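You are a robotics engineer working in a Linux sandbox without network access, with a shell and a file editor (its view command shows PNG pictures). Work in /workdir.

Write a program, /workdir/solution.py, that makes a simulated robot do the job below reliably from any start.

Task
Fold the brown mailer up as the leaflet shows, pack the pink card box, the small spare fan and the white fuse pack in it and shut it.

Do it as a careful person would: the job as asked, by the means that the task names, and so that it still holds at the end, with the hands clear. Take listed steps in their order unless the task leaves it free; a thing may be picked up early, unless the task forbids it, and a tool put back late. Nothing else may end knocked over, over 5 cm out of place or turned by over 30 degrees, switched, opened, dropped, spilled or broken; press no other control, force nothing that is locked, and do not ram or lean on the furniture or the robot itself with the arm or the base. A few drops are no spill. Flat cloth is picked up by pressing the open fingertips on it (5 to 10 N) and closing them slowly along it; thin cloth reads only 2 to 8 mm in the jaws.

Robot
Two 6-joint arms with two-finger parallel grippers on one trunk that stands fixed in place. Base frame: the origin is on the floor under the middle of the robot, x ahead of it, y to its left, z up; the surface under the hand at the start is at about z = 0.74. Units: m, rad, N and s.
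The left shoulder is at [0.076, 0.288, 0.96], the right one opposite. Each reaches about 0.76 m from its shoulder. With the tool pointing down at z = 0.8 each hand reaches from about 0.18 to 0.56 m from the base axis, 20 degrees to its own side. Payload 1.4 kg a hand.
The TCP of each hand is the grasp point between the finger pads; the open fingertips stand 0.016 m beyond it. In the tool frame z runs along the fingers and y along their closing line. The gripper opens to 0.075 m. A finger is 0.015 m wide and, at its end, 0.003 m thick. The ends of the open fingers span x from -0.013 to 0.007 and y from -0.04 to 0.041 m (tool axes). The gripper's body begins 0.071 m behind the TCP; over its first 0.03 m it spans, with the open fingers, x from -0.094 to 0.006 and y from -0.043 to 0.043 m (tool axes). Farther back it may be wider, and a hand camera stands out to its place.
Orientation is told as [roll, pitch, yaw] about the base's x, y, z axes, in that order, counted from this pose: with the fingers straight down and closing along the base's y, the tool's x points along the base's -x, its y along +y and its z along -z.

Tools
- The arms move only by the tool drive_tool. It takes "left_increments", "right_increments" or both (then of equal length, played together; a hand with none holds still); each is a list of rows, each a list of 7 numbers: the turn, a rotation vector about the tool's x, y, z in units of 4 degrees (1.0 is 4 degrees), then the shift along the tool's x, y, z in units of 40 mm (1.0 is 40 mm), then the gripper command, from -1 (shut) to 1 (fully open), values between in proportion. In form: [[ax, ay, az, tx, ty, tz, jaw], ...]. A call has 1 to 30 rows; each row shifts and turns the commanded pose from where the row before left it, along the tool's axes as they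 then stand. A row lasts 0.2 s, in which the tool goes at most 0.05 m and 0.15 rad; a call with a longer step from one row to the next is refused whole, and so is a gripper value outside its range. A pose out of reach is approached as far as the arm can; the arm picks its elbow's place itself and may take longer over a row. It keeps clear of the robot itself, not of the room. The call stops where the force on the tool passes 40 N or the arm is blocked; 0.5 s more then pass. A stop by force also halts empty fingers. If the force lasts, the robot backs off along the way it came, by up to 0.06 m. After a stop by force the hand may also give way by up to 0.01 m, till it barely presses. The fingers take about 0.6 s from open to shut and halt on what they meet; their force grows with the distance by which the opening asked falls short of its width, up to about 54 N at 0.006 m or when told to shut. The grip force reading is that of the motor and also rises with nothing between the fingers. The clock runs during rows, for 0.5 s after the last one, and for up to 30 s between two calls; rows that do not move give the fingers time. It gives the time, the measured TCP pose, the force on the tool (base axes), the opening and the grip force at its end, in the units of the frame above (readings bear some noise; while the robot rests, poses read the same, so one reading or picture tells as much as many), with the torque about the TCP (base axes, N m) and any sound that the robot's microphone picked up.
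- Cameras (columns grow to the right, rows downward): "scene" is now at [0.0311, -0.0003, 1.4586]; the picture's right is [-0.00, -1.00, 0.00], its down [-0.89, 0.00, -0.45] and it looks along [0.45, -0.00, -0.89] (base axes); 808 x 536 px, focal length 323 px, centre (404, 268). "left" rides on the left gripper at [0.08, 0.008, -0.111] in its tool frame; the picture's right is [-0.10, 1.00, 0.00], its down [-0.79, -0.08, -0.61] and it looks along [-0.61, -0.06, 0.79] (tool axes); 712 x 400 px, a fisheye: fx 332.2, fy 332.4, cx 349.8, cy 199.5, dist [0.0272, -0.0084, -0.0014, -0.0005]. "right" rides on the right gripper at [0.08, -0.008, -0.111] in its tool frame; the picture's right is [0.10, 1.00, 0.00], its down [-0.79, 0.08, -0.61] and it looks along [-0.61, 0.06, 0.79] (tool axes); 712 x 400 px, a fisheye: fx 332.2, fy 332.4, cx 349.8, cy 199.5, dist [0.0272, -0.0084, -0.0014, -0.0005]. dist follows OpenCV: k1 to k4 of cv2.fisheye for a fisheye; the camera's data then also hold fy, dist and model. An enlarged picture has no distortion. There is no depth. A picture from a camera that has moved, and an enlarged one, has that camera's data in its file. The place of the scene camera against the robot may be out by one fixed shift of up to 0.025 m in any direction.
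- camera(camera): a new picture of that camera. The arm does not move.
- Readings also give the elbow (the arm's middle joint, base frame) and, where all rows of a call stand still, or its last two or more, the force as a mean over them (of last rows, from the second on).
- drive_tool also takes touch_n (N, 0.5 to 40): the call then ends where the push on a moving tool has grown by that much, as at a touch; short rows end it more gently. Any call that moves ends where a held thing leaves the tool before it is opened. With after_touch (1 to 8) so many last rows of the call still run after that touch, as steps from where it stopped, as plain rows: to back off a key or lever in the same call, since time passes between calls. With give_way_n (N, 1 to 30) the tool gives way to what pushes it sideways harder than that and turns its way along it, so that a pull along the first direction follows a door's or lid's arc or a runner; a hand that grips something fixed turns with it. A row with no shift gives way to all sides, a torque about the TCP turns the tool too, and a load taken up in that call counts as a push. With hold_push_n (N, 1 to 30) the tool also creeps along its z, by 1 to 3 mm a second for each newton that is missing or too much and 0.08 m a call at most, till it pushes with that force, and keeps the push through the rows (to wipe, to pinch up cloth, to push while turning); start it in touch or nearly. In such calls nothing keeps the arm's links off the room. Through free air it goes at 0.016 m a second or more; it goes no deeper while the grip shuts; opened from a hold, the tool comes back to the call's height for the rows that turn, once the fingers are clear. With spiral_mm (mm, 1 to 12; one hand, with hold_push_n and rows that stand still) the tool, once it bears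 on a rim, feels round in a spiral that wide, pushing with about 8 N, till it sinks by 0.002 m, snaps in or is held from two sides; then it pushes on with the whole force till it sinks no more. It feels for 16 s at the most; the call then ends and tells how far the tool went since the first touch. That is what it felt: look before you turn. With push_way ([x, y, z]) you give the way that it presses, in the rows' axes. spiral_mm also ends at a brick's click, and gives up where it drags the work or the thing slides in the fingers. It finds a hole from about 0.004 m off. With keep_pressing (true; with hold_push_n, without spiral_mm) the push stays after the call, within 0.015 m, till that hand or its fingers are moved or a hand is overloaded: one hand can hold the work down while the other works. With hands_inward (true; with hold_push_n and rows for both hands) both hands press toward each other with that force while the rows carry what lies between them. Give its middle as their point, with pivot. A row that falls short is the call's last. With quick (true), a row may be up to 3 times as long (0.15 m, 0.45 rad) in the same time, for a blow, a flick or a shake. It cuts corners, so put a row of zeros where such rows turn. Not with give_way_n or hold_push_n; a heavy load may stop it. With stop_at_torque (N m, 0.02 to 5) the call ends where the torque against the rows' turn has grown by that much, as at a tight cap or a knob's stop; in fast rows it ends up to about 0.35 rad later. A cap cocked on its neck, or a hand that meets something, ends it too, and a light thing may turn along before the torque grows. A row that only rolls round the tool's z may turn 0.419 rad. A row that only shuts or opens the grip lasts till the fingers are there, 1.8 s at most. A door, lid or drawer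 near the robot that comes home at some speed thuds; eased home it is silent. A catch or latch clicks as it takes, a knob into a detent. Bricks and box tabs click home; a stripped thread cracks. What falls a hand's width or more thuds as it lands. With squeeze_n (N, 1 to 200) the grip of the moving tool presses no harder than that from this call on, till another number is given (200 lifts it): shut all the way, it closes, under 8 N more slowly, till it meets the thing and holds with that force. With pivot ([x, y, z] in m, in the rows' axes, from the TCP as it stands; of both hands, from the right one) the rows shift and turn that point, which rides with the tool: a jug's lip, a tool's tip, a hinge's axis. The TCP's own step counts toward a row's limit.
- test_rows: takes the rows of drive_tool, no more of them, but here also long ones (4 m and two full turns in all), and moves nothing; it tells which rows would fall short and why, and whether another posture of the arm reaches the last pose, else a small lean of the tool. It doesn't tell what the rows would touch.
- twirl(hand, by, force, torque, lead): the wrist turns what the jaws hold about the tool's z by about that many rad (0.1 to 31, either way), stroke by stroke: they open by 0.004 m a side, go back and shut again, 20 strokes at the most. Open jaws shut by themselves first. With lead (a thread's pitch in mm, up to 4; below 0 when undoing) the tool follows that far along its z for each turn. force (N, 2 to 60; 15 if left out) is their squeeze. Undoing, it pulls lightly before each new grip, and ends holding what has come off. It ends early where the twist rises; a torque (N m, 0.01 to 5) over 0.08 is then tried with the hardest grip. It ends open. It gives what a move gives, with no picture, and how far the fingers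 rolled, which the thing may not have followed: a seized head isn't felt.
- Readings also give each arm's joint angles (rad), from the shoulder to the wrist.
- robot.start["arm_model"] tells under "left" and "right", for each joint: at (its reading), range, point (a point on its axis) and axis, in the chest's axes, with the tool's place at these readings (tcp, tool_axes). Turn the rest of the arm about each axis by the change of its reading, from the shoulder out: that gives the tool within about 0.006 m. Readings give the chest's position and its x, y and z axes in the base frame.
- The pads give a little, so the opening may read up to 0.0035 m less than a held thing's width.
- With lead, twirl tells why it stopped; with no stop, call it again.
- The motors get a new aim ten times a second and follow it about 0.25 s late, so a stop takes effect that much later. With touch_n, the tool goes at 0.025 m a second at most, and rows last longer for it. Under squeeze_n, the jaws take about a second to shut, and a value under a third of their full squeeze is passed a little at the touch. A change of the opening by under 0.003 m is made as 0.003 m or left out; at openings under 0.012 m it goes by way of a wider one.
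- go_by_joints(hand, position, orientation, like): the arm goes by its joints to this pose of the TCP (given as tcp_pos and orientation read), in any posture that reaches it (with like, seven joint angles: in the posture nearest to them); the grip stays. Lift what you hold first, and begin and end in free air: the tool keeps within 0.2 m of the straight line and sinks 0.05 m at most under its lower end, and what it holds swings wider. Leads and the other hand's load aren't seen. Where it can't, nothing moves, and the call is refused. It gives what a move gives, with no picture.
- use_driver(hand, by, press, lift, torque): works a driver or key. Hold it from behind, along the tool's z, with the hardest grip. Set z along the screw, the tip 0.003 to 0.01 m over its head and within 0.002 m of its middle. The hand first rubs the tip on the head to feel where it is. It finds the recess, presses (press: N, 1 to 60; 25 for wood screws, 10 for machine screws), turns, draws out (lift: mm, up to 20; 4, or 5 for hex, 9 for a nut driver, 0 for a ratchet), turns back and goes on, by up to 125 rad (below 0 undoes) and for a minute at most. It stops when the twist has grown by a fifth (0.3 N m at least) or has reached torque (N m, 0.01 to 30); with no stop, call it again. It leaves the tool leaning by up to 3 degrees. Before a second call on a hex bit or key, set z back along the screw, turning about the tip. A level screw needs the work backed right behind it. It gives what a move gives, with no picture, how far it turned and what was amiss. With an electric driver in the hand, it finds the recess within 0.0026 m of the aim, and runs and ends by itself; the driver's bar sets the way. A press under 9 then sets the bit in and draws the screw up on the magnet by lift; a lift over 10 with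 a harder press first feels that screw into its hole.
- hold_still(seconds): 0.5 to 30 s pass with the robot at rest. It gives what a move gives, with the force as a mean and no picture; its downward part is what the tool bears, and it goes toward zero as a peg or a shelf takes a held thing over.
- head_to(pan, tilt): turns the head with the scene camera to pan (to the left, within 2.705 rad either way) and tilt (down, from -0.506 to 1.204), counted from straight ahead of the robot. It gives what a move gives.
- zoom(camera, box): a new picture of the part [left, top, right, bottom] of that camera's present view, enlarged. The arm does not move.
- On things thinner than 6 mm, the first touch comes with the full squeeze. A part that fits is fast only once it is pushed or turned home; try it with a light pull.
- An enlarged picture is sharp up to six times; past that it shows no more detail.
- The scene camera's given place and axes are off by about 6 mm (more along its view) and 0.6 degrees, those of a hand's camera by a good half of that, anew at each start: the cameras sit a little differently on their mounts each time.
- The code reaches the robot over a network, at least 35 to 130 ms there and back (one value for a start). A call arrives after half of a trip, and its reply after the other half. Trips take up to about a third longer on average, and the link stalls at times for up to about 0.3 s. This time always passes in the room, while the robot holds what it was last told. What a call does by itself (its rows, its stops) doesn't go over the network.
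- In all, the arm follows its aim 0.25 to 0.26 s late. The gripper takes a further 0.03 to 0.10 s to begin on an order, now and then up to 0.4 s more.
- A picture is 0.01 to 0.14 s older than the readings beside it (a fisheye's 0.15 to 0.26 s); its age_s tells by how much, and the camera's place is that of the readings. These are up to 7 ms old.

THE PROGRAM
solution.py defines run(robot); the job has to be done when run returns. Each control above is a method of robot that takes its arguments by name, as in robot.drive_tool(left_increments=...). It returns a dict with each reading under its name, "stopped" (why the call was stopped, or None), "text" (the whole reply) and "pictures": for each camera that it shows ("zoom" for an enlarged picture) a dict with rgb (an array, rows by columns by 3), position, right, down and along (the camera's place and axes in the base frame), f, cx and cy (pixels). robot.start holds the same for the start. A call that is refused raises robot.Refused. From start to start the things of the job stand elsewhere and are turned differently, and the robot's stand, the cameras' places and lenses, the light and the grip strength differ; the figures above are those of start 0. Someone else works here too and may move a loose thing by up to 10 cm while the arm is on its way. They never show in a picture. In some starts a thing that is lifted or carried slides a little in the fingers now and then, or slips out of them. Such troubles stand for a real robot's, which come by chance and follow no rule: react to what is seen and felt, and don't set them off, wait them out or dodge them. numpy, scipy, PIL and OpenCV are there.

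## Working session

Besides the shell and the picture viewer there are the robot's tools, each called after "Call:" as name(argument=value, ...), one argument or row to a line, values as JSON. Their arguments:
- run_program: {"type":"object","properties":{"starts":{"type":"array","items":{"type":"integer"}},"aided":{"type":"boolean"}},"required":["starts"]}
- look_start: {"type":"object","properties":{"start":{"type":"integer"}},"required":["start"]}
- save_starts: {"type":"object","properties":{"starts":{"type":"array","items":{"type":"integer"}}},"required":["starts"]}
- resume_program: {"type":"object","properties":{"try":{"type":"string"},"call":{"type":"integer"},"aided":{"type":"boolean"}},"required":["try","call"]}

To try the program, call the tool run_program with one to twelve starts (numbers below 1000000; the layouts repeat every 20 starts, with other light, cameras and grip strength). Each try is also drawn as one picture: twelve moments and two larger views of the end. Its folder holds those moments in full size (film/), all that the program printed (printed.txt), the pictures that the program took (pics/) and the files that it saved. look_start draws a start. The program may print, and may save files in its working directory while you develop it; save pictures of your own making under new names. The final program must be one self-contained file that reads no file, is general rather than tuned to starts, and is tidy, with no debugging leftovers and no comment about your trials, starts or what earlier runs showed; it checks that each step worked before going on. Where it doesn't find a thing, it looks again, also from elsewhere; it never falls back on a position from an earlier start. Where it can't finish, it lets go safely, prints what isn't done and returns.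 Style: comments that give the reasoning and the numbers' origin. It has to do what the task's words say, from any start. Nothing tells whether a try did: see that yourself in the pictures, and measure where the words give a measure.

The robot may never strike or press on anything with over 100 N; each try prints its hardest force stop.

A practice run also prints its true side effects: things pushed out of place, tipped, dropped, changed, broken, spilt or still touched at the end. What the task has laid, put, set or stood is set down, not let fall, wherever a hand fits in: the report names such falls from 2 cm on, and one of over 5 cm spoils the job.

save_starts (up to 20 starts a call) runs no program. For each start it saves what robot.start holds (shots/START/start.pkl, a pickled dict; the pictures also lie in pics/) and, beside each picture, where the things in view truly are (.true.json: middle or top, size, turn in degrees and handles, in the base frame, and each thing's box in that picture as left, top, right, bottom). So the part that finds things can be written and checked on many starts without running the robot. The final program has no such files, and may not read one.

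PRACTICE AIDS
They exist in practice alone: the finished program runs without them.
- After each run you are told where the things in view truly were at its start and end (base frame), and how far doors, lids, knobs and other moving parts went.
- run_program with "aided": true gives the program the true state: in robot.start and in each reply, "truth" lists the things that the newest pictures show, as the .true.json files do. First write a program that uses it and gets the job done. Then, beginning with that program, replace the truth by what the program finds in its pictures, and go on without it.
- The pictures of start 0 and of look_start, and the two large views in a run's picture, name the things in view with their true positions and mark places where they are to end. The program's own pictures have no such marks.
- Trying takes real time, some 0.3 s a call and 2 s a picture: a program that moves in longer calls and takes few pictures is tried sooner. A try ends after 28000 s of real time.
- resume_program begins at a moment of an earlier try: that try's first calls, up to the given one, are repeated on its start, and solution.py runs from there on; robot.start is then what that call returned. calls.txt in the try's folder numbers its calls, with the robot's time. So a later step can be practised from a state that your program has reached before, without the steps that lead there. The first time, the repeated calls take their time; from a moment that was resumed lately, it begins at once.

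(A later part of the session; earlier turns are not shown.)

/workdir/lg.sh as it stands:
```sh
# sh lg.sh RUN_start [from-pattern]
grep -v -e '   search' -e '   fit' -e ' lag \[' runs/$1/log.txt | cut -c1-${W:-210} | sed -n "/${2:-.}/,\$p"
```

Call:
run_program(
  starts=[0,1,3,7,8,11,12,13,14,15,16,17],
  aided=true,
)

```text
start 0: the program ran to its end; ended at 1446 s after 533 calls; force stops 0; side effects: none; picture: runs/084_start0/film.png
truly, at the start (base frame, m): brown mailer middle [0.323, -0.016, 0.741], turned -94.0 degrees; pink card box middle [0.43, -0.286, 0.748], turned 121.0 degrees; brown mailer inside top [0.327, -0.016, 0.743], turned -94.0 degrees; small spare fan middle [0.427, 0.31, 0.748], turned -158.0 degrees; white fuse pack middle [0.508, -0.228, 0.748], turned 112.0 degrees; brown mailer right inner wall middle [0.311, -0.204, 0.741], turned to -0.0 degrees (shut 90.0, open 0.0); brown mailer left outer wall middle [0.331, 0.104, 0.741], turned to -0.0 degrees (shut 90.0, open 0.0); brown mailer right wall top middle [0.313, -0.171, 0.741], turned to -0.0 degrees (shut 90.0, open 0.0); brown mailer left wall top middle [0.333, 0.138, 0.741], turned to -0.0 degrees (shut 90.0, open 0.0); brown mailer left front ear middle [0.249, 0.096, 0.741], turned to -0.0 degrees (shut 90.0, open 0.0); brown mailer left back ear middle [0.412, 0.086, 0.741], turned to 0.0 degrees (shut 90.0, open 0.0); brown mailer right outer wall middle [0.316, -0.136, 0.741], turned to -0.0 degrees (shut 90.0, open 0.0); brown mailer left inner wall middle [0.335, 0.172, 0.741], turned to -0.0 degrees (shut 90.0, open 0.0); brown mailer right back ear middle [0.398, -0.129, 0.741], turned to 0.0 degrees (shut 90.0, open 0.0); brown mailer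 front wall middle [0.241, -0.011, 0.741], turned to -0.0 degrees (shut 90.0, open 0.0); brown mailer back wall middle [0.406, -0.021, 0.741], turned to -0.0 degrees (shut 90.0, open 0.0)
truly, at the end (base frame, m): brown mailer middle [0.453, 0.007, 0.741], turned -137.0 degrees; small spare fan middle [0.487, 0.036, 0.751], turned -45.0 degrees
truly, parts that move: brown mailer right inner wall turns from 90 (shut) to 0 (open) degrees: -0 at the start, -0 to 110.3 on the way, 98.2 at the end; brown mailer left outer wall turns from 90 (shut) to 0 (open) degrees: -0 at the start, -0 to 90.4 on the way, 89.6 at the end; brown mailer right wall top turns from 90 (shut) to 0 (open) degrees: -0 at the start, -0 to 99.3 on the way, 81.1 at the end; brown mailer left wall top turns from 90 (shut) to 0 (open) degrees: -0 at the start, -0 to 99.1 on the way, 80.3 at the end; brown mailer left front ear turns from 90 (shut) to 0 (open) degrees: -0 at the start, -7.3 to 155.1 on the way, 89.5 at the end; brown mailer left back ear turns from 90 (shut) to 0 (open) degrees: 0 at the start, -71.2 to 151.1 on the way, 89.5 at the end; brown mailer right outer wall turns from 90 (shut) to 0 (open) degrees: -0 at the start, -0 to 90.4 on the way, 89.6 at the end; brown mailer left inner wall turns from 90 (shut) to 0 (open) degrees: -0 at the start, -0 to 110.2 on the way, 98.9 at the end

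start 1: the program ran to its end; ended at 1152 s after 366 calls; force stops 1, the hardest at 40 N; side effects: none; picture: runs/084_start1/film.png
truly, at the start (base frame, m): brown mailer middle [0.552, -0.088, 0.741], turned 70.0 degrees; pink card box middle [0.397, -0.379, 0.748], turned -32.0 degrees; brown mailer inside top [0.548, -0.087, 0.743], turned 70.0 degrees; small spare fan middle [0.401, 0.22, 0.748], turned -72.0 degrees; brown mailer tuck flap middle [0.324, -0.007, 0.741], turned to -0.0 degrees (shut 90.0, open 0.0); brown mailer lid middle [0.397, -0.033, 0.741], turned to -0.0 degrees (shut 90.0, open 0.0); brown mailer left lid wing middle [0.364, -0.127, 0.741], turned to 0.0 degrees (shut 90.0, open 0.0); brown mailer right lid wing middle [0.431, 0.061, 0.741], turned to 0.0 degrees (shut 90.0, open 0.0); brown mailer left back ear middle [0.439, -0.162, 0.741], turned to 0.0 degrees (shut 90.0, open 0.0); brown mailer left inner wall middle [0.489, -0.266, 0.741], turned to -0.0 degrees (shut 90.0, open 0.0); brown mailer left wall top middle [0.501, -0.234, 0.741], turned to -0.0 degrees (shut 90.0, open 0.0); brown mailer left outer wall middle [0.512, -0.201, 0.741], turned to -0.0 degrees (shut 90.0, open 0.0); brown mailer back wall middle [0.474, -0.06, 0.741], turned to -0.0 degrees (shut 90.0, open 0.0); brown mailer right back ear middle [0.511, 0.041, 0.741], turned to 0.0 degrees (shut 90.0, open 0.0); brown mailer left front ear middle [0.593, -0.216, 0.741], turned to -0.0 degrees (shut 90.0, open 0.0); brown mailer right outer wall middle [0.592, 0.025, 0.741], turned to -0.0 degrees (shut 90.0, open 0.0)
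truly, at the end (base frame, m): brown mailer middle [0.55, -0.094, 0.742], turned -38.0 degrees; pink card box middle [0.397, -0.379, 0.748], turned -32.0 degrees; brown mailer inside top [0.552, -0.091, 0.743], turned -38.0 degrees; small spare fan middle [0.404, 0.353, 0.748], turned -90.0 degrees; white fuse pack middle [0.638, -0.361, 0.748], turned -39.0 degrees
truly, parts that move: brown mailer tuck flap turns from 90 (shut) to 0 (open) degrees: -0 at the start, -0.1 to 0.1 on the way, 0.1 at the end; brown mailer lid turns from 90 (shut) to 0 (open) degrees: -0 at the start, -0.1 to 0.2 on the way, -0.1 at the end; brown mailer left lid wing turns from 90 (shut) to 0 (open) degrees: 0 at the start, 0 to 0.1 on the way, 0.1 at the end; brown mailer right lid wing turns from 90 (shut) to 0 (open) degrees: 0 at the start, 0 to 0.6 on the way, 0.4 at the end; brown mailer left back ear turns from 90 (shut) to 0 (open) degrees: 0 at the start, 0 to 0.5 on the way, 0 at the end; brown mailer left inner wall turns from 90 (shut) to 0 (open) degrees: -0 at the start, -1.2 to -0 on the way, -0.2 at the end; brown mailer left wall top turns from 90 (shut) to 0 (open) degrees: -0 at the start, -1.2 to 0.4 on the way, 0.3 at the end; brown mailer left outer wall turns from 90 (shut) to 0 (open) degrees: -0 at the start, -0 to 0.5 on the way, 0.1 at the end
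Stopped because there is no way to slide the blank. Not done: fold the front wall, crease the back wall, fold the back wall, fold the right side, fold the left side, pack the pink card box, pack the small spare fan, pack the white fuse pack, fold the right wing, fold the left wing, bend the tuck, shut the lid

start 3: the program ran to its end; ended at 1607 s after 588 calls; force stops 0; side effects: none; picture: runs/084_start3/film.png
truly, at the start (base frame, m): brown mailer middle [0.374, 0.048, 0.741], turned -145.0 degrees; pink card box middle [0.598, -0.217, 0.748], turned -46.0 degrees; brown mailer inside top [0.376, 0.045, 0.743], turned -145.0 degrees; small spare fan middle [0.437, 0.296, 0.748], turned -111.0 degrees; white fuse pack middle [0.377, -0.276, 0.748], turned 155.0 degrees; brown mailer left front ear middle [0.416, 0.176, 0.741], turned to -0.0 degrees (shut 90.0, open 0.0); brown mailer front wall middle [0.327, 0.116, 0.741], turned to 0.0 degrees (shut 90.0, open 0.0); brown mailer left outer wall middle [0.472, 0.116, 0.741], turned to -0.0 degrees (shut 90.0, open 0.0); brown mailer left wall top middle [0.501, 0.136, 0.741], turned to -0.0 degrees (shut 90.0, open 0.0); brown mailer left inner wall middle [0.529, 0.155, 0.741], turned to -0.0 degrees (shut 90.0, open 0.0); brown mailer right wall top middle [0.246, -0.04, 0.741], turned to -0.0 degrees (shut 90.0, open 0.0); brown mailer right inner wall middle [0.219, -0.06, 0.741], turned to -0.0 degrees (shut 90.0, open 0.0); brown mailer right outer wall middle [0.275, -0.02, 0.741], turned to -0.0 degrees (shut 90.0, open 0.0); brown mailer right back ear middle [0.332, -0.08, 0.741], turned to 0.0 degrees (shut 90.0, open 0.0); brown mailer right front ear middle [0.239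, 0.054, 0.741], turned to -0.0 degrees (shut 90.0, open 0.0); brown mailer left back ear middle [0.509, 0.042, 0.741], turned to 0.0 degrees (shut 90.0, open 0.0)
truly, at the end (base frame, m): brown mailer middle [0.452, 0.005, 0.741], turned -136.0 degrees; small spare fan middle [0.485, 0.039, 0.751], turned -46.0 degrees
truly, parts that move: brown mailer left front ear turns from 90 (shut) to 0 (open) degrees: -0 at the start, -9 to 153.1 on the way, 89.5 at the end; brown mailer front wall turns from 90 (shut) to 0 (open) degrees: 0 at the start, 0 to 139.3 on the way, 89.2 at the end; brown mailer left outer wall turns from 90 (shut) to 0 (open) degrees: -0 at the start, -0 to 90.2 on the way, 89.6 at the end; brown mailer left wall top turns from 90 (shut) to 0 (open) degrees: -0 at the start, -0 to 99 on the way, 81.1 at the end; brown mailer left inner wall turns from 90 (shut) to 0 (open) degrees: -0 at the start, -0 to 110.8 on the way, 98.2 at the end; brown mailer right wall top turns from 90 (shut) to 0 (open) degrees: -0 at the start, -0 to 99.2 on the way, 81.2 at the end; brown mailer right inner wall turns from 90 (shut) to 0 (open) degrees: -0 at the start, -0 to 111 on the way, 98.1 at the end; brown mailer right outer wall turns from 90 (shut) to 0 (open) degrees: -0 at the start, -0 to 90.4 on the way, 89.6 at the end

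start 7: the program ran to its end; ended at 1475 s after 541 calls; force stops 0; side effects: none; picture: runs/084_start7/film.png
truly, at the start (base frame, m): brown mailer middle [0.471, -0.017, 0.741], turned -84.0 degrees; pink card box middle [0.396, -0.326, 0.748], turned 34.0 degrees; brown mailer inside top [0.475, -0.017, 0.743], turned -84.0 degrees; small spare fan middle [0.555, 0.193, 0.748], turned 56.0 degrees; white fuse pack middle [0.508, -0.331, 0.748], turned 91.0 degrees; brown mailer right front ear middle [0.401, -0.132, 0.741], turned to -0.0 degrees (shut 90.0, open 0.0); brown mailer right inner wall middle [0.49, -0.205, 0.741], turned to -0.0 degrees (shut 90.0, open 0.0); brown mailer right wall top middle [0.487, -0.171, 0.741], turned to -0.0 degrees (shut 90.0, open 0.0); brown mailer right outer wall middle [0.483, -0.136, 0.741], turned to -0.0 degrees (shut 90.0, open 0.0); brown mailer front wall middle [0.389, -0.026, 0.741], turned to 0.0 degrees (shut 90.0, open 0.0); brown mailer right back ear middle [0.563, -0.116, 0.741], turned to 0.0 degrees (shut 90.0, open 0.0); brown mailer left inner wall middle [0.451, 0.171, 0.741], turned to -0.0 degrees (shut 90.0, open 0.0); brown mailer left front ear middle [0.379, 0.082, 0.741], turned to -0.0 degrees (shut 90.0, open 0.0); brown mailer back wall middle [0.554, -0.008, 0.741], turned to -0.0 degrees (shut 90.0, open 0.0); brown mailer left wall top middle [0.455, 0.137, 0.741], turned to -0.0 degrees (shut 90.0, open 0.0); brown mailer right lid wing middle [0.645, -0.1, 0.741], turned to 0.0 degrees (shut 90.0, open 0.0)
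truly, at the end (base frame, m): small spare fan middle [0.483, 0.036, 0.751], turned -136.0 degrees
truly, parts that move: brown mailer right front ear turns from 90 (shut) to 0 (open) degrees: -0 at the start, -8.1 to 154.4 on the way, 89.4 at the end; brown mailer right inner wall turns from 90 (shut) to 0 (open) degrees: -0 at the start, -0 to 109.6 on the way, 95.8 at the end; brown mailer right wall top turns from 90 (shut) to 0 (open) degrees: -0 at the start, -0 to 99.1 on the way, 83.5 at the end; brown mailer right outer wall turns from 90 (shut) to 0 (open) degrees: -0 at the start, -0 to 90.3 on the way, 89.6 at the end; brown mailer front wall turns from 90 (shut) to 0 (open) degrees: 0 at the start, 0 to 138.9 on the way, 89.2 at the end; brown mailer right back ear turns from 90 (shut) to 0 (open) degrees: 0 at the start, -59.3 to 143.4 on the way, 89.4 at the end; brown mailer left inner wall turns from 90 (shut) to 0 (open) degrees: -0 at the start, -0 to 111.3 on the way, 97.3 at the end; brown mailer left front ear turns from 90 (shut) to 0 (open) degrees: -0 at the start, -8.1 to 152.5 on the way, 89.5 at the end

start 8: the program ran to its end; ended at 1473 s after 526 calls; force stops 0; side effects: none; picture: runs/084_start8/film.png
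truly, at the start (base frame, m): brown mailer middle [0.384, -0.037, 0.741], turned -81.0 degrees; pink card box middle [0.515, -0.38, 0.748], turned -46.0 degrees; brown mailer inside top [0.388, -0.036, 0.743], turned -81.0 degrees; small spare fan middle [0.302, 0.217, 0.748], turned -66.0 degrees; white fuse pack middle [0.579, -0.209, 0.748], turned 3.0 degrees; brown mailer left front ear middle [0.286, 0.056, 0.741], turned to -0.0 degrees (shut 90.0, open 0.0); brown mailer left outer wall middle [0.364, 0.082, 0.741], turned to -0.0 degrees (shut 90.0, open 0.0); brown mailer front wall middle [0.303, -0.05, 0.741], turned to 0.0 degrees (shut 90.0, open 0.0); brown mailer left wall top middle [0.359, 0.116, 0.741], turned to -0.0 degrees (shut 90.0, open 0.0); brown mailer left inner wall middle [0.353, 0.15, 0.741], turned to -0.0 degrees (shut 90.0, open 0.0); brown mailer left back ear middle [0.447, 0.083, 0.741], turned to 0.0 degrees (shut 90.0, open 0.0); brown mailer back wall middle [0.466, -0.023, 0.741], turned to -0.0 degrees (shut 90.0, open 0.0); brown mailer right front ear middle [0.321, -0.156, 0.741], turned to -0.0 degrees (shut 90.0, open 0.0); brown mailer right outer wall middle [0.404, -0.155, 0.741], turned to -0.0 degrees (shut 90.0, open 0.0); brown mailer left lid wing middle [0.53, 0.089, 0.741], turned to 0.0 degrees (shut 90.0, open 0.0); brown mailer right back ear middle [0.482, -0.129, 0.741], turned to 0.0 degrees (shut 90.0, open 0.0)
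truly, at the end (base frame, m): brown mailer middle [0.459, 0.01, 0.741], turned -136.0 degrees; small spare fan middle [0.491, 0.038, 0.751], turned 44.0 degrees
truly, parts that move: brown mailer left front ear turns from 90 (shut) to 0 (open) degrees: -0 at the start, -8 to 158 on the way, 89.5 at the end; brown mailer left outer wall turns from 90 (shut) to 0 (open) degrees: -0 at the start, -0 to 90.4 on the way, 89.6 at the end; brown mailer front wall turns from 90 (shut) to 0 (open) degrees: 0 at the start, 0 to 138.8 on the way, 89.2 at the end; brown mailer left wall top turns from 90 (shut) to 0 (open) degrees: -0 at the start, -0.1 to 99.2 on the way, 80.8 at the end; brown mailer left inner wall turns from 90 (shut) to 0 (open) degrees: -0 at the start, -0 to 111.5 on the way, 98.5 at the end; brown mailer left back ear turns from 90 (shut) to 0 (open) degrees: 0 at the start, -42 to 146.5 on the way, 89.5 at the end; brown mailer back wall turns from 90 (shut) to 0 (open) degrees: -0 at the start, -0 to 146.6 on the way, 91.2 at the end; brown mailer right front ear turns from 90 (shut) to 0 (open) degrees: -0 at the start, -8 to 156.4 on the way, 89.5 at the end

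start 11: the program ran to its end; ended at 1797 s after 646 calls; force stops 0; side effects: none; picture: runs/084_start11/film.png
truly, at the start (base frame, m): brown mailer middle [0.397, -0.076, 0.741], turned -106.0 degrees; pink card box middle [0.51, -0.309, 0.748], turned 96.0 degrees; brown mailer inside top [0.4, -0.077, 0.743], turned -106.0 degrees; small spare fan middle [0.408, 0.207, 0.748], turned -53.0 degrees; white fuse pack middle [0.453, -0.454, 0.748], turned 42.0 degrees; brown mailer left front ear middle [0.347, 0.05, 0.741], turned to -0.0 degrees (shut 90.0, open 0.0); brown mailer right inner wall middle [0.346, -0.258, 0.741], turned to -0.0 degrees (shut 90.0, open 0.0); brown mailer front wall middle [0.317, -0.054, 0.741], turned to 0.0 degrees (shut 90.0, open 0.0); brown mailer right wall top middle [0.355, -0.225, 0.741], turned to -0.0 degrees (shut 90.0, open 0.0); brown mailer right outer wall middle [0.364, -0.191, 0.741], turned to -0.0 degrees (shut 90.0, open 0.0); brown mailer left outer wall middle [0.429, 0.04, 0.741], turned to -0.0 degrees (shut 90.0, open 0.0); brown mailer right back ear middle [0.446, -0.201, 0.741], turned to 0.0 degrees (shut 90.0, open 0.0); brown mailer left wall top middle [0.438, 0.073, 0.741], turned to -0.0 degrees (shut 90.0, open 0.0); brown mailer left inner wall middle [0.447, 0.106, 0.741], turned to -0.0 degrees (shut 90.0, open 0.0); brown mailer right front ear middle [0.289, -0.158, 0.741], turned to -0.0 degrees (shut 90.0, open 0.0); brown mailer right lid wing middle [0.528, -0.216, 0.741], turned to 0.0 degrees (shut 90.0, open 0.0)
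truly, at the end (base frame, m): brown mailer middle [0.463, 0.012, 0.741], turned -136.0 degrees; small spare fan middle [0.497, 0.041, 0.751], turned 44.0 degrees
truly, parts that move: brown mailer left front ear turns from 90 (shut) to 0 (open) degrees: -0 at the start, -9.5 to 153.9 on the way, 89.5 at the end; brown mailer right inner wall turns from 90 (shut) to 0 (open) degrees: -0 at the start, -0 to 113.3 on the way, 98.1 at the end; brown mailer front wall turns from 90 (shut) to 0 (open) degrees: 0 at the start, 0 to 139.5 on the way, 89.2 at the end; brown mailer right wall top turns from 90 (shut) to 0 (open) degrees: -0 at the start, -0 to 99.2 on the way, 81.1 at the end; brown mailer right outer wall turns from 90 (shut) to 0 (open) degrees: -0 at the start, -0.1 to 90.4 on the way, 89.6 at the end; brown mailer left outer wall turns from 90 (shut) to 0 (open) degrees: -0 at the start, -0 to 90.4 on the way, 89.6 at the end; brown mailer right back ear turns from 90 (shut) to 0 (open) degrees: 0 at the start, -51.9 to 147.9 on the way, 89.4 at the end; brown mailer left wall top turns from 90 (shut) to 0 (open) degrees: -0 at the start, -0.1 to 99.3 on the way, 80.9 at the end

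start 12: the program ran to its end; ended at 1622 s after 596 calls; force stops 0; side effects: none; picture: runs/084_start12/film.png
truly, at the start (base frame, m): brown mailer middle [0.495, -0.156, 0.741], turned 31.0 degrees; pink card box middle [0.505, -0.424, 0.748], turned 88.0 degrees; brown mailer inside top [0.493, -0.153, 0.743], turned 31.0 degrees; small spare fan middle [0.351, 0.165, 0.748], turned -77.0 degrees; white fuse pack middle [0.404, -0.495, 0.748], turned 62.0 degrees; brown mailer left lid wing middle [0.324, -0.068, 0.741], turned to 0.0 degrees (shut 90.0, open 0.0); brown mailer tuck flap middle [0.369, 0.051, 0.741], turned to -0.0 degrees (shut 90.0, open 0.0); brown mailer lid middle [0.41, -0.016, 0.741], turned to -0.0 degrees (shut 90.0, open 0.0); brown mailer left back ear middle [0.361, -0.142, 0.741], turned to 0.0 degrees (shut 90.0, open 0.0); brown mailer back wall middle [0.452, -0.085, 0.741], turned to -0.0 degrees (shut 90.0, open 0.0); brown mailer left inner wall middle [0.334, -0.254, 0.741], turned to -0.0 degrees (shut 90.0, open 0.0); brown mailer left wall top middle [0.363, -0.237, 0.741], turned to -0.0 degrees (shut 90.0, open 0.0); brown mailer left front ear middle [0.445, -0.282, 0.741], turned to -0.0 degrees (shut 90.0, open 0.0); brown mailer right lid wing middle [0.495, 0.036, 0.741], turned to 0.0 degrees (shut 90.0, open 0.0); brown mailer left outer wall middle [0.392, -0.218, 0.741], turned to -0.0 degrees (shut 90.0, open 0.0); brown mailer right back ear middle [0.545, -0.031, 0.741], turned to 0.0 degrees (shut 90.0, open 0.0)
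truly, at the end (base frame, m): brown mailer middle [0.45, 0.009, 0.741], turned -135.0 degrees; small spare fan middle [0.482, 0.04, 0.751], turned 46.0 degrees
truly, parts that move: brown mailer left lid wing turns from 90 (shut) to 0 (open) degrees: 0 at the start, -1.4 to 144 on the way, 89.1 at the end; brown mailer tuck flap turns from 90 (shut) to 0 (open) degrees: -0 at the start, -0 to 126.8 on the way, 88.1 at the end; brown mailer lid turns from 90 (shut) to 0 (open) degrees: -0 at the start, -60.9 to 91.5 on the way, 91.5 at the end; brown mailer left back ear turns from 90 (shut) to 0 (open) degrees: 0 at the start, -70.4 to 147.6 on the way, 89.5 at the end; brown mailer back wall turns from 90 (shut) to 0 (open) degrees: -0 at the start, -0 to 148.4 on the way, 91.2 at the end; brown mailer left inner wall turns from 90 (shut) to 0 (open) degrees: -0 at the start, -0 to 110.2 on the way, 96.3 at the end; brown mailer left wall top turns from 90 (shut) to 0 (open) degrees: -0 at the start, -0 to 98.3 on the way, 83 at the end; brown mailer left front ear turns from 90 (shut) to 0 (open) degrees: -0 at the start, -9.3 to 153.7 on the way, 89.5 at the end

start 13: the program ran to its end; ended at 1518 s after 550 calls; force stops 0; side effects: none; picture: runs/084_start13/film.png
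truly, at the start (base frame, m): brown mailer middle [0.462, 0.12, 0.741], turned -54.0 degrees; pink card box middle [0.534, -0.304, 0.748], turned -148.0 degrees; brown mailer inside top [0.465, 0.123, 0.743], turned -54.0 degrees; small spare fan middle [0.424, 0.35, 0.748], turned 7.0 degrees; white fuse pack middle [0.563, -0.18, 0.748], turned 31.0 degrees; brown mailer left front ear middle [0.333, 0.16, 0.741], turned to -0.0 degrees (shut 90.0, open 0.0); brown mailer left outer wall middle [0.391, 0.218, 0.741], turned to -0.0 degrees (shut 90.0, open 0.0); brown mailer left wall top middle [0.371, 0.246, 0.741], turned to -0.0 degrees (shut 90.0, open 0.0); brown mailer left inner wall middle [0.351, 0.273, 0.741], turned to -0.0 degrees (shut 90.0, open 0.0); brown mailer front wall middle [0.395, 0.072, 0.741], turned to 0.0 degrees (shut 90.0, open 0.0); brown mailer left back ear middle [0.465, 0.255, 0.741], turned to 0.0 degrees (shut 90.0, open 0.0); brown mailer back wall middle [0.529, 0.169, 0.741], turned to -0.0 degrees (shut 90.0, open 0.0); brown mailer right front ear middle [0.459, -0.014, 0.741], turned to -0.0 degrees (shut 90.0, open 0.0); brown mailer left lid wing middle [0.536, 0.298, 0.741], turned to 0.0 degrees (shut 90.0, open 0.0); brown mailer right outer wall middle [0.532, 0.023, 0.741], turned to -0.0 degrees (shut 90.0, open 0.0); brown mailer lid middle [0.595, 0.217, 0.741], turned to -0.0 degrees (shut 90.0, open 0.0)
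truly, at the end (base frame, m): small spare fan middle [0.477, 0.045, 0.751], turned 135.0 degrees
truly, parts that move: brown mailer left front ear turns from 90 (shut) to 0 (open) degrees: -0 at the start, -6.5 to 156.2 on the way, 89.5 at the end; brown mailer left outer wall turns from 90 (shut) to 0 (open) degrees: -0 at the start, -0 to 90.3 on the way, 89.6 at the end; brown mailer left wall top turns from 90 (shut) to 0 (open) degrees: -0 at the start, -0 to 99.1 on the way, 81 at the end; brown mailer left inner wall turns from 90 (shut) to 0 (open) degrees: -0 at the start, -0 to 111.2 on the way, 98.2 at the end; brown mailer front wall turns from 90 (shut) to 0 (open) degrees: 0 at the start, 0 to 138 on the way, 89.2 at the end; brown mailer left back ear turns from 90 (shut) to 0 (open) degrees: 0 at the start, -53.1 to 144 on the way, 89.5 at the end; brown mailer back wall turns from 90 (shut) to 0 (open) degrees: -0 at the start, -0 to 147.3 on the way, 91.2 at the end; brown mailer right front ear turns from 90 (shut) to 0 (open) degrees: -0 at the start, -6.5 to 156 on the way, 89.5 at the end

start 14: the program ran to its end; ended at 1496 s after 552 calls; force stops 0; side effects: none; picture: runs/084_start14/film.png
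truly, at the start (base frame, m): brown mailer middle [0.473, 0.036, 0.741], turned -71.0 degrees; pink card box middle [0.447, -0.193, 0.748], turned -81.0 degrees; brown mailer inside top [0.477, 0.037, 0.743], turned -71.0 degrees; small spare fan middle [0.485, 0.354, 0.748], turned 115.0 degrees; white fuse pack middle [0.53, -0.262, 0.748], turned -170.0 degrees; brown mailer left front ear middle [0.361, 0.11, 0.741], turned to -0.0 degrees (shut 90.0, open 0.0); brown mailer front wall middle [0.395, 0.008, 0.741], turned to 0.0 degrees (shut 90.0, open 0.0); brown mailer left outer wall middle [0.433, 0.149, 0.741], turned to -0.0 degrees (shut 90.0, open 0.0); brown mailer left wall top middle [0.422, 0.182, 0.741], turned to -0.0 degrees (shut 90.0, open 0.0); brown mailer left inner wall middle [0.41, 0.214, 0.741], turned to -0.0 degrees (shut 90.0, open 0.0); brown mailer right front ear middle [0.432, -0.093, 0.741], turned to -0.0 degrees (shut 90.0, open 0.0); brown mailer left back ear middle [0.514, 0.165, 0.741], turned to 0.0 degrees (shut 90.0, open 0.0); brown mailer back wall middle [0.552, 0.064, 0.741], turned to -0.0 degrees (shut 90.0, open 0.0); brown mailer right outer wall middle [0.513, -0.077, 0.741], turned to -0.0 degrees (shut 90.0, open 0.0); brown mailer right wall top middle [0.525, -0.11, 0.741], turned to -0.0 degrees (shut 90.0, open 0.0); brown mailer left lid wing middle [0.595, 0.185, 0.741], turned to 0.0 degrees (shut 90.0, open 0.0)
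truly, at the end (base frame, m): brown mailer middle [0.452, 0.015, 0.741], turned -136.0 degrees; small spare fan middle [0.487, 0.048, 0.751], turned -137.0 degrees
truly, parts that move: brown mailer left front ear turns from 90 (shut) to 0 (open) degrees: -0 at the start, -6.9 to 156.8 on the way, 89.5 at the end; brown mailer front wall turns from 90 (shut) to 0 (open) degrees: 0 at the start, -0.2 to 138.3 on the way, 89.2 at the end; brown mailer left outer wall turns from 90 (shut) to 0 (open) degrees: -0 at the start, -0 to 90.4 on the way, 89.6 at the end; brown mailer left wall top turns from 90 (shut) to 0 (open) degrees: -0 at the start, -0 to 99.3 on the way, 81.5 at the end; brown mailer left inner wall turns from 90 (shut) to 0 (open) degrees: -0 at the start, -0 to 109.3 on the way, 97.8 at the end; brown mailer right front ear turns from 90 (shut) to 0 (open) degrees: -0 at the start, -6.9 to 154.4 on the way, 89.5 at the end; brown mailer left back ear turns from 90 (shut) to 0 (open) degrees: 0 at the start, -58 to 142 on the way, 89.4 at the end; brown mailer back wall turns from 90 (shut) to 0 (open) degrees: -0 at the start, -0.1 to 147.5 on the way, 91.2 at the end

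start 15: the program ran to its end; ended at 2040 s after 731 calls; force stops 0; side effects: none; picture: runs/084_start15/film.png
truly, at the start (base frame, m): brown mailer middle [0.503, -0.023, 0.741], turned 105.0 degrees; pink card box middle [0.444, -0.353, 0.748], turned -113.0 degrees; brown mailer inside top [0.5, -0.024, 0.743], turned 105.0 degrees; small spare fan middle [0.427, 0.279, 0.748], turned 68.0 degrees; white fuse pack middle [0.409, -0.243, 0.748], turned -173.0 degrees; brown mailer right lid wing middle [0.319, 0.03, 0.741], turned to 0.0 degrees (shut 90.0, open 0.0); brown mailer right back ear middle [0.396, 0.059, 0.741], turned to 0.0 degrees (shut 90.0, open 0.0); brown mailer tuck flap middle [0.27, -0.087, 0.741], turned to -0.0 degrees (shut 90.0, open 0.0); brown mailer lid middle [0.345, -0.067, 0.741], turned to -0.0 degrees (shut 90.0, open 0.0); brown mailer back wall middle [0.423, -0.045, 0.741], turned to -0.0 degrees (shut 90.0, open 0.0); brown mailer right outer wall middle [0.472, 0.093, 0.741], turned to -0.0 degrees (shut 90.0, open 0.0); brown mailer right wall top middle [0.463, 0.126, 0.741], turned to -0.0 degrees (shut 90.0, open 0.0); brown mailer right inner wall middle [0.454, 0.159, 0.741], turned to -0.0 degrees (shut 90.0, open 0.0); brown mailer left lid wing middle [0.371, -0.163, 0.741], turned to 0.0 degrees (shut 90.0, open 0.0); brown mailer left back ear middle [0.453, -0.148, 0.741], turned to 0.0 degrees (shut 90.0, open 0.0); brown mailer right front ear middle [0.554, 0.102, 0.741], turned to -0.0 degrees (shut 90.0, open 0.0)
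truly, at the end (base frame, m): brown mailer middle [0.462, 0.009, 0.741], turned -135.0 degrees; small spare fan middle [0.494, 0.039, 0.751], turned 136.0 degrees
truly, parts that move: brown mailer right lid wing turns from 90 (shut) to 0 (open) degrees: 0 at the start, 0 to 150.9 on the way, 89.1 at the end; brown mailer right back ear turns from 90 (shut) to 0 (open) degrees: 0 at the start, -40.3 to 141.4 on the way, 89.5 at the end; brown mailer tuck flap turns from 90 (shut) to 0 (open) degrees: -0 at the start, -0 to 121.9 on the way, 88.1 at the end; brown mailer lid turns from 90 (shut) to 0 (open) degrees: -0 at the start, -51.3 to 91.5 on the way, 91.5 at the end; brown mailer back wall turns from 90 (shut) to 0 (open) degrees: -0 at the start, -0.2 to 151.2 on the way, 91.2 at the end; brown mailer right outer wall turns from 90 (shut) to 0 (open) degrees: -0 at the start, -0.3 to 90.4 on the way, 89.7 at the end; brown mailer right wall top turns from 90 (shut) to 0 (open) degrees: -0 at the start, -0 to 95.1 on the way, 78.8 at the end; brown mailer right inner wall turns from 90 (shut) to 0 (open) degrees: -0 at the start, -0 to 111.6 on the way, 100.4 at the end

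start 16: the program ran to its end; ended at 1411 s after 521 calls; force stops 0; side effects: none; picture: runs/084_start16/film.png
truly, at the start (base frame, m): brown mailer middle [0.477, 0.015, 0.741], turned -111.0 degrees; pink card box middle [0.579, -0.493, 0.748], turned -32.0 degrees; brown mailer inside top [0.481, 0.014, 0.743], turned -111.0 degrees; small spare fan middle [0.49, 0.289, 0.748], turned -99.0 degrees; white fuse pack middle [0.424, -0.379, 0.748], turned -107.0 degrees; brown mailer right inner wall middle [0.408, -0.16, 0.741], turned to -0.0 degrees (shut 90.0, open 0.0); brown mailer right wall top middle [0.42, -0.129, 0.741], turned to -0.0 degrees (shut 90.0, open 0.0); brown mailer right outer wall middle [0.433, -0.096, 0.741], turned to -0.0 degrees (shut 90.0, open 0.0); brown mailer right front ear middle [0.362, -0.055, 0.741], turned to -0.0 degrees (shut 90.0, open 0.0); brown mailer right back ear middle [0.513, -0.115, 0.741], turned to 0.0 degrees (shut 90.0, open 0.0); brown mailer right lid wing middle [0.593, -0.138, 0.741], turned to 0.0 degrees (shut 90.0, open 0.0); brown mailer front wall middle [0.4, 0.046, 0.741], turned to 0.0 degrees (shut 90.0, open 0.0); brown mailer back wall middle [0.554, -0.015, 0.741], turned to -0.0 degrees (shut 90.0, open 0.0); brown mailer left front ear middle [0.44, 0.145, 0.741], turned to -0.0 degrees (shut 90.0, open 0.0); brown mailer lid middle [0.63, -0.045, 0.741], turned to -0.0 degrees (shut 90.0, open 0.0); brown mailer left inner wall middle [0.546, 0.191, 0.741], turned to -0.0 degrees (shut 90.0, open 0.0)
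truly, at the end (base frame, m): small spare fan middle [0.491, 0.051, 0.751], turned -43.0 degrees
truly, parts that move: brown mailer right inner wall turns from 90 (shut) to 0 (open) degrees: -0 at the start, -0 to 105.5 on the way, 97.7 at the end; brown mailer right wall top turns from 90 (shut) to 0 (open) degrees: -0 at the start, -0 to 96.1 on the way, 81.6 at the end; brown mailer right outer wall turns from 90 (shut) to 0 (open) degrees: -0 at the start, -0 to 90.4 on the way, 89.6 at the end; brown mailer right front ear turns from 90 (shut) to 0 (open) degrees: -0 at the start, -5.4 to 154.2 on the way, 89.5 at the end; brown mailer right back ear turns from 90 (shut) to 0 (open) degrees: 0 at the start, -25.5 to 146.4 on the way, 89.4 at the end; brown mailer right lid wing turns from 90 (shut) to 0 (open) degrees: 0 at the start, -0.1 to 152.1 on the way, 89.1 at the end; brown mailer front wall turns from 90 (shut) to 0 (open) degrees: 0 at the start, 0 to 137.5 on the way, 89.2 at the end; brown mailer back wall turns from 90 (shut) to 0 (open) degrees: -0 at the start, -0 to 147 on the way, 91.2 at the end

start 17: the program ran to its end; ended at 1484 s after 550 calls; force stops 0; side effects: none; picture: runs/084_start17/film.png
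truly, at the start (base frame, m): brown mailer middle [0.467, 0.0, 0.741], turned -180.0 degrees; pink card box middle [0.389, -0.376, 0.748], turned -175.0 degrees; brown mailer inside top [0.467, -0.004, 0.743], turned -180.0 degrees; small spare fan middle [0.363, 0.191, 0.748], turned 70.0 degrees; white fuse pack middle [0.623, -0.276, 0.748], turned -121.0 degrees; brown mailer right lid wing middle [0.368, -0.164, 0.741], turned to 0.0 degrees (shut 90.0, open 0.0); brown mailer tuck flap middle [0.468, -0.242, 0.741], turned to -0.0 degrees (shut 90.0, open 0.0); brown mailer right back ear middle [0.36, -0.082, 0.741], turned to 0.0 degrees (shut 90.0, open 0.0); brown mailer lid middle [0.468, -0.164, 0.741], turned to -0.0 degrees (shut 90.0, open 0.0); brown mailer right inner wall middle [0.278, 0.0, 0.741], turned to -0.0 degrees (shut 90.0, open 0.0); brown mailer right wall top middle [0.312, 0.0, 0.741], turned to -0.0 degrees (shut 90.0, open 0.0); brown mailer right front ear middle [0.359, 0.082, 0.741], turned to -0.0 degrees (shut 90.0, open 0.0); brown mailer back wall middle [0.467, -0.083, 0.741], turned to -0.0 degrees (shut 90.0, open 0.0); brown mailer right outer wall middle [0.347, 0.0, 0.741], turned to -0.0 degrees (shut 90.0, open 0.0); brown mailer left lid wing middle [0.568, -0.163, 0.741], turned to 0.0 degrees (shut 90.0, open 0.0); brown mailer front wall middle [0.467, 0.083, 0.741], turned to 0.0 degrees (shut 90.0, open 0.0)
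truly, at the end (base frame, m): small spare fan middle [0.475, 0.049, 0.751], turned 137.0 degrees; white fuse pack middle [0.406, -0.025, 0.751], turned -44.0 degrees
truly, parts that move: brown mailer right lid wing turns from 90 (shut) to 0 (open) degrees: 0 at the start, 0 to 146 on the way, 88.8 at the end; brown mailer tuck flap turns from 90 (shut) to 0 (open) degrees: -0 at the start, -0 to 123.9 on the way, 98.7 at the end; brown mailer right back ear turns from 90 (shut) to 0 (open) degrees: 0 at the start, -62.7 to 145 on the way, 89.4 at the end; brown mailer lid turns from 90 (shut) to 0 (open) degrees: -0 at the start, -57.6 to 79.8 on the way, 79.2 at the end; brown mailer right inner wall turns from 90 (shut) to 0 (open) degrees: -0 at the start, -0 to 111.1 on the way, 97.8 at the end; brown mailer right wall top turns from 90 (shut) to 0 (open) degrees: -0 at the start, -0 to 99.1 on the way, 81.5 at the end; brown mailer right front ear turns from 90 (shut) to 0 (open) degrees: -0 at the start, -7.2 to 154 on the way, 89.5 at the end; brown mailer back wall turns from 90 (shut) to 0 (open) degrees: -0 at the start, -0 to 143.9 on the way, 91.1 at the end
```

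```bash
cd /workdir; for s in 0 3 7 8 11 12 13 14 15 16 17; do echo "--- $s: $(grep -c stroke runs/084_start$s/log.txt) strokes"; grep -e TROUBLE -e CLOSE -e TIGHT -e RESYNC runs/084_start$s/log.txt | cut -c1-120; grep -e ' pressed' runs/084_start$s/log.txt | cut -c1-120; tail -n 2 runs/084_start$s/log.txt | head -1 | cut -c1-150; done; cat o3.txt | grep -v ' ok '
```

```text
--- 0: 1 strokes
1404 pressed r[16,-11,63] g57.7 F[0,0,-10] lid=92 tuck=88
   seen #120 wrong0 n75 x=451(-2.0~0.3) y=10(+2.8~0.3) yaw=-137(+0.4~0.2) lid=86(-5.7~0.5)
--- 3: 4 strokes
1565 pressed r[18,-12,64] g58.0 F[3,-1,-7] front=89 lid=91 tuck=88
   seen #137 wrong0 n75 x=449(-2.6~0.3) y=6(+1.1~0.3) yaw=-136(+0.4~0.2) lid=85(-6.1~0.6)
--- 7: 2 strokes
1433 pressed r[19,-15,63] g58.4 F[1,1,-8] lid=92 tuck=88
   seen #123 wrong0 n70 x=447(-3.8~0.3) y=9(+5.3~0.3) yaw=-135(+0.0~0.2) lid=86(-5.0~0.5)
--- 8: 1 strokes
   TIGHT hands,stand,leaflet [147. 163.   9.]
1083 TROUBLE stopped in row 4 (left hand): the held thing left the tool l[-376,-54,33] g20.0 F[0,1,1] r[451,-244,210] g5
1430 pressed r[17,-12,62] g58.2 F[0,1,-7] lid=91 tuck=88
   seen #123 wrong0 n68 x=452(-7.2~0.3) y=9(-1.0~0.3) yaw=-136(-0.3~0.2) lid=86(-6.0~0.5)
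--- 11: 6 strokes
   TIGHT hands,stand,leaflet [109.  63. -18.]
   TIGHT hands,stand,leaflet [112. 120. -17.]
   TIGHT hands,stand,leaflet [ 89. 121. -14.]
   TIGHT hands,stand,leaflet [ 93. 143. -14.]
   TIGHT hands,stand,leaflet [110. 143. -29.]
   TIGHT hands,stand,leaflet [182.  60. -11.]
   TIGHT hands,stand,leaflet [281.  57.  -7.]
   TIGHT hands,stand,leaflet [227. 117. -34.]
   TIGHT hands,stand,leaflet [221. 117. -28.]
   TIGHT hands,stand,leaflet [193. 117. -30.]
   TIGHT hands,stand,leaflet [227.  58. -83.]
   TIGHT hands,stand,leaflet [104. 127. -99.]
   TIGHT hands,stand,leaflet [115. 128. -11.]
   TIGHT hands,stand,leaflet [191.  60.   7.]
   TIGHT hands,stand,leaflet [212.  58. -82.]
   TIGHT hands,stand,leaflet [144. 167. -82.]
   TIGHT hands,stand,leaflet [158.  89. -49.]
1443 TROUBLE the white fuse pack is no longer where it was l[-416,-250,209] g55.7 F[0,-2,0] r[436,-22,56] g75.0 F[1,3,1]
   TIGHT hands,stand,leaflet [193.  60.  -2.]
   TIGHT hands,stand,leaflet [149. 148. -32.]
   TIGHT hands,stand,leaflet [126. 119. -14.]
   TIGHT hands,stand,leaflet [467.  60.  -0.]
   TIGHT hands,stand,leaflet [455.  60. -11.]
   TIGHT hands,stand,leaflet [397.  60.  -8.]
   TIGHT hands,stand,leaflet [420.  60. -38.]
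   TIGHT hands,stand,leaflet [402.  60. -35.]
   TIGHT hands,stand,leaflet [334.  60.  -2.]
1752 pressed r[15,-3,63] g58.5 F[-2,-2,-9] y=12 lid=91 tuck=88
   seen #156 wrong0 n71 x=457(-6.3~0.3) y=9(-3.4~0.3) yaw=-137(-1.3~0.2) lid=86(-5.5~0.5)
--- 12: 5 strokes
307 TROUBLE an arm came too near the robot itself l[-125,121,33] g0.0 F[0,-1,-1] r[141,-68,35] g0.0 F[8,-2,-1] 
310 TROUBLE an arm came too near the robot itself l[-125,121,33] g0.0 F[0,-2,-1] r[141,-68,36] g0.0 F[6,-1,0] 
   RESYNC right [ 3.4 -5.3  3.2]
   RESYNC left [  3.6   1.  -22.7]
361 TROUBLE an arm came too near the robot itself l[-118,121,31] g0.0 F[0,-4,-2] r[142,-72,34] g0.0 F[8,-2,0] 
363 TROUBLE an arm came too near the robot itself l[-118,121,31] g0.0 F[0,-3,-1] r[142,-72,35] g0.0 F[6,-1,-1] 
   RESYNC right [ 3.4 -7.1  4.5]
   RESYNC left [  7.5  -2.4 -23.4]
1580 pressed r[18,-9,64] g58.0 F[-5,0,-8] tuck=88 lid=91
   seen #138 wrong0 n68 x=450(-0.4~0.3) y=9(+0.1~0.3) yaw=-135(-0.3~0.2) lid=87(-4.7~0.6)
--- 13: 1 strokes
1475 pressed r[17,-16,63] g57.7 F[-2,-1,-8] lid=92 tuck=88
   seen #123 wrong0 n69 x=443(-1.9~0.3) y=12(-1.8~0.3) yaw=-135(+0.1~0.2) lid=86(-5.2~0.6)
--- 14: 3 strokes
1454 pressed r[16,-13,63] g57.6 F[-2,0,-8] front=89 lid=91 tuck=88
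   seen #128 wrong0 n72 x=449(-2.8~0.3) y=14(-1.4~0.3) yaw=-137(-0.6~0.2) lid=86(-6.0~0.5)
--- 15: 9 strokes
388 TROUBLE a place is beyond the reach of the right arm l[135,-60,-3] g0.0 F[-4,-2,-4] r[-147,90,-1] g0.0 F[3,1,-4] x=4
1336 TROUBLE the side wall did not click into its slot l[-55,-56,26] g2.2 F[1,0,-13] r[546,-143,213] g25.8 F[0,-1,0] 
1997 pressed r[14,-7,63] g57.8 F[2,-1,-10] tuck=88 lid=92
   seen #174 wrong0 n71 x=456(-5.9~0.3) y=7(-2.3~0.3) yaw=-136(-0.9~0.2) lid=85(-6.4~0.6)
--- 16: 2 strokes
1369 pressed r[21,-19,60] g57.7 F[-4,0,-11] lid=92 tuck=88
   seen #119 wrong0 n69 x=446(-12.1~0.3) y=12(-6.5~0.3) yaw=-135(-0.7~0.2) lid=86(-5.7~0.5)
--- 17: 2 strokes
1442 pressed r[19,-13,76] g58.0 F[-3,0,-16] tuck=98 lid=80
   seen #129 wrong0 n86 x=443(+2.4~0.3) y=14(+4.7~0.3) yaw=-133(+0.4~0.2) lid=82(+2.3~0.3)
```

```bash
cd /workdir; sh lg.sh 084_start17 '== 12' ; sh lg.sh 084_start1 '== 2' | grep -v seen
```

```text
== 12 bend the tuck
1347 carried r[48,-51,30] g2.0 F[0,0,-2] x=449 y=2 yaw=-135 lid=-24 wingL=87
   held [ 451.6    4.4 -135.2]
   seen #122 wrong0 n164 x=454(+4.9~0.1) y=2(+0.5~0.1) yaw=-136(-0.8~0.1) back=89(-0.1~0.6) lid=-24(-0.8~0.9)
   seen #123 wrong0 n266 x=453(+4.2~0.1) y=2(+0.4~0.1) yaw=-136(-0.8~0.1) lid=-22(+1.1~0.3) tuck=-3(-2.6~0.9)
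   seen #124 wrong0 n255 x=453(+4.2~0.1) y=2(+0.3~0.1) yaw=-136(-0.8~0.1)
1376 pinched tuck r[28,95,169] g2.0 F[0,0,-3] tuck=11 lid=-21
1378 tuck 33 y=4 tuck=21 lid=-10
1381 tuck 90 x=443 y=7 tuck=89 lid=-28
1383 tuck 124 tuck=124 lid=-35
1394 lid preset x=439 y=13 tuck=54 lid=30 back=91
   seen #125 wrong0 n182 x=442(+4.5~0.1) y=13(-0.1~0.1) yaw=-135(-0.8~0.1) lid=8(+3.2~0.1) tuck=71(+0.1~1.1)
MARK s13 1416.2
== 13 shut the lid
   seen #126 wrong0 n169 x=442(+4.4~0.1) y=13(-0.0~0.1) yaw=-135(-0.8~0.1)
   seen #127 wrong0 n176 x=442(+4.4~0.1) y=13(+0.1~0.1) yaw=-135(-0.9~0.1)
1431 lid [38.  73.6] [-1. -0.  1.] wingR=88 tuck=79 lid=36
1433 lid [40 95] [-3.  2.  1.] tuck=92 lid=40
1434 lid [ 42 116] [-4.  5.  1.] tuck=111 lid=44
1435 lid [ 52 116] [-5.  6.  2.] tuck=114 lid=54
1436 lid [ 60 116] [-6.  6.  2.] tuck=116 lid=60
1438 lid [ 68 113] [-7.  2.  0.] x=441 y=9 yaw=-133 lid=66 wingL=89
1442 pressed r[19,-13,76] g58.0 F[-3,0,-16] tuck=98 lid=80
   seen #128 wrong0 n131 x=445(+4.3~0.1) y=9(-0.0~0.1) yaw=-134(-0.7~0.1) lid=90(+10.8~10.0) tuck=90(-8.7~10.0)
   seen #129 wrong0 n86 x=443(+2.4~0.3) y=14(+4.7~0.3) yaw=-133(+0.4~0.2) lid=82(+2.3~0.3)
MARK s14 1483.5
== 2 fold the front wall
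   window 299.5 339.5
277 slid 
   stroke [555.6 -90.3  70.4] -> [502.2 -55.9  10.4] [ 73.  209.3] [-133.2  -53.3] [False, False]
      end lags [-14.2   3.1   3. ] [ 3.  -5.6  2.3] off by 7 12 9
352 slid x=493 y=-53 yaw=9
   stroke [495.8 -55.    9.2] -> [510.  -58.7 -20.8] [-73.  209.3] [-195.   -47.4] [False, True]
      end lags [-2.4 -0.6  0.9] [-1.3 -1.7  1.7] off by 30 6 6
417 slid x=496 y=-32 yaw=-14
   stroke [499.2 -34.2 -14.5] -> [490.8 -58.  -32.5] [ 35.  270.5] [-101  119] [False, False]
      end lags [2.5 1.3 4.4] [ 4.8 -2.   1.5] off by 31 5 5
494 slid x=499 y=-42 yaw=-22
   stroke [502.  -43.7 -22.4] -> [526.4 -55.4 -22.4] [-35.  270.5] [-133.2   53.3] [False, False]
      end lags [-5.3 -0.6  0.9] [-0.3 -3.4  1.5] off by 3 3 3
573 slid x=521 y=-55
   stroke [524.6 -57.8 -22.5] -> [526.4 -63.4 -22.5] [-35.  270.5] [-133.2  -53.3] [False, False]
      end lags [-3.8  0.9  3.7] [7.5 2.3 1.9] off by 4 2 3
634 slid y=-62
   stroke [523.  -64.6 -22.3] -> [534.2 -23.6 -40.3] [-35.  270.5] [-133.2  -53.3] [False, False]
      end lags [-22.5  13.3   2.6] [ 0.3 -7.3  1.1] off by 6 8 5
713 slid x=531 y=-17 yaw=-38
713 TROUBLE there is no way to slide the blank l[-553,183,211] g0.0 F[0,-3,0] r[29,-550,210] g0.0 F[-4,-1,-2] 
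['attempt:2032', 'fold_front:1461', 'slide_blank:1267', 'next_stroke:1225']
   window 299.5 339.5
713 slid 
   stroke [534.9 -18.8 -38.4] -> [516.4 -70.4 -38.4] [-73.  209.3] [-133.2  -53.3] [False, False]
      end lags [ 7.5 -2.9  2.8] [5.2 4.8 1. ] off by 6 7 4
826 slid x=518 y=-71
   stroke [521.3 -73.8 -38.1] -> [535.7 -64.9 -38.1] [-73.  209.3] [  60 -115] [False, False]
      end lags [-3.  -6.3  3.4] [-3.4  0.9  2.4] off by 3 3 3
901 slid x=533 y=-64
   stroke [536.9 -66.6 -37.2] -> [550.  -64.2 -37.2] [-133.2   53.3] [ -60 -115] [False, False]
      end lags [-5.9 -8.5  3.1] [-7.9  1.1  2.3] off by 4 4 3
982 slid x=543 y=-62
   stroke [546.4 -63.8 -37. ] -> [567.1 -87.1 -37. ] [-73.  209.3] [-133.2  -53.3] [False, False]
   NOTE stopped in row 6 (right hand): the force on the tool passed its limit at 40 N (the readings are from after the stop); the commanded pose is now the measured one
1039 TROUBLE stopped in row 6 (right hand): the force on the tool passed its limit at 40 N (the readings are from after the stop) l[-58,221,1] g0.0 F[-9,-3,-1] r[-133,-59,-1] g0.0 F[0,0,-1] x=547 y=-84 yaw=-40
['attempt:2032', 'fold_front:1461', 'slide_blank:1272', 'stroke:1246', 'move:819']
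   window 299.5 339.5
1065 slid 
   stroke [550.3 -86.8 -40.3] -> [ 558.3 -101.1  -40.3] [-101  119] [  60 -115] [False, False]
   TIGHT hands,stand,leaflet [120. 168.  10.]
   TIGHT hands,stand,leaflet [120. 167.  10.]
      end lags [-4.9  8.   4. ] [-5.6 11.5  2.6] off by 4 6 3
1152 slid x=550 y=-94 yaw=-38
1152 TROUBLE there is no way to slide the blank l[-619,234,221] g0.0 F[-2,-2,0] r[-35,-500,211] g0.0 F[-2,0,-1] 
['attempt:2032', 'fold_front:1461', 'slide_blank:1267', 'next_stroke:1225']
```

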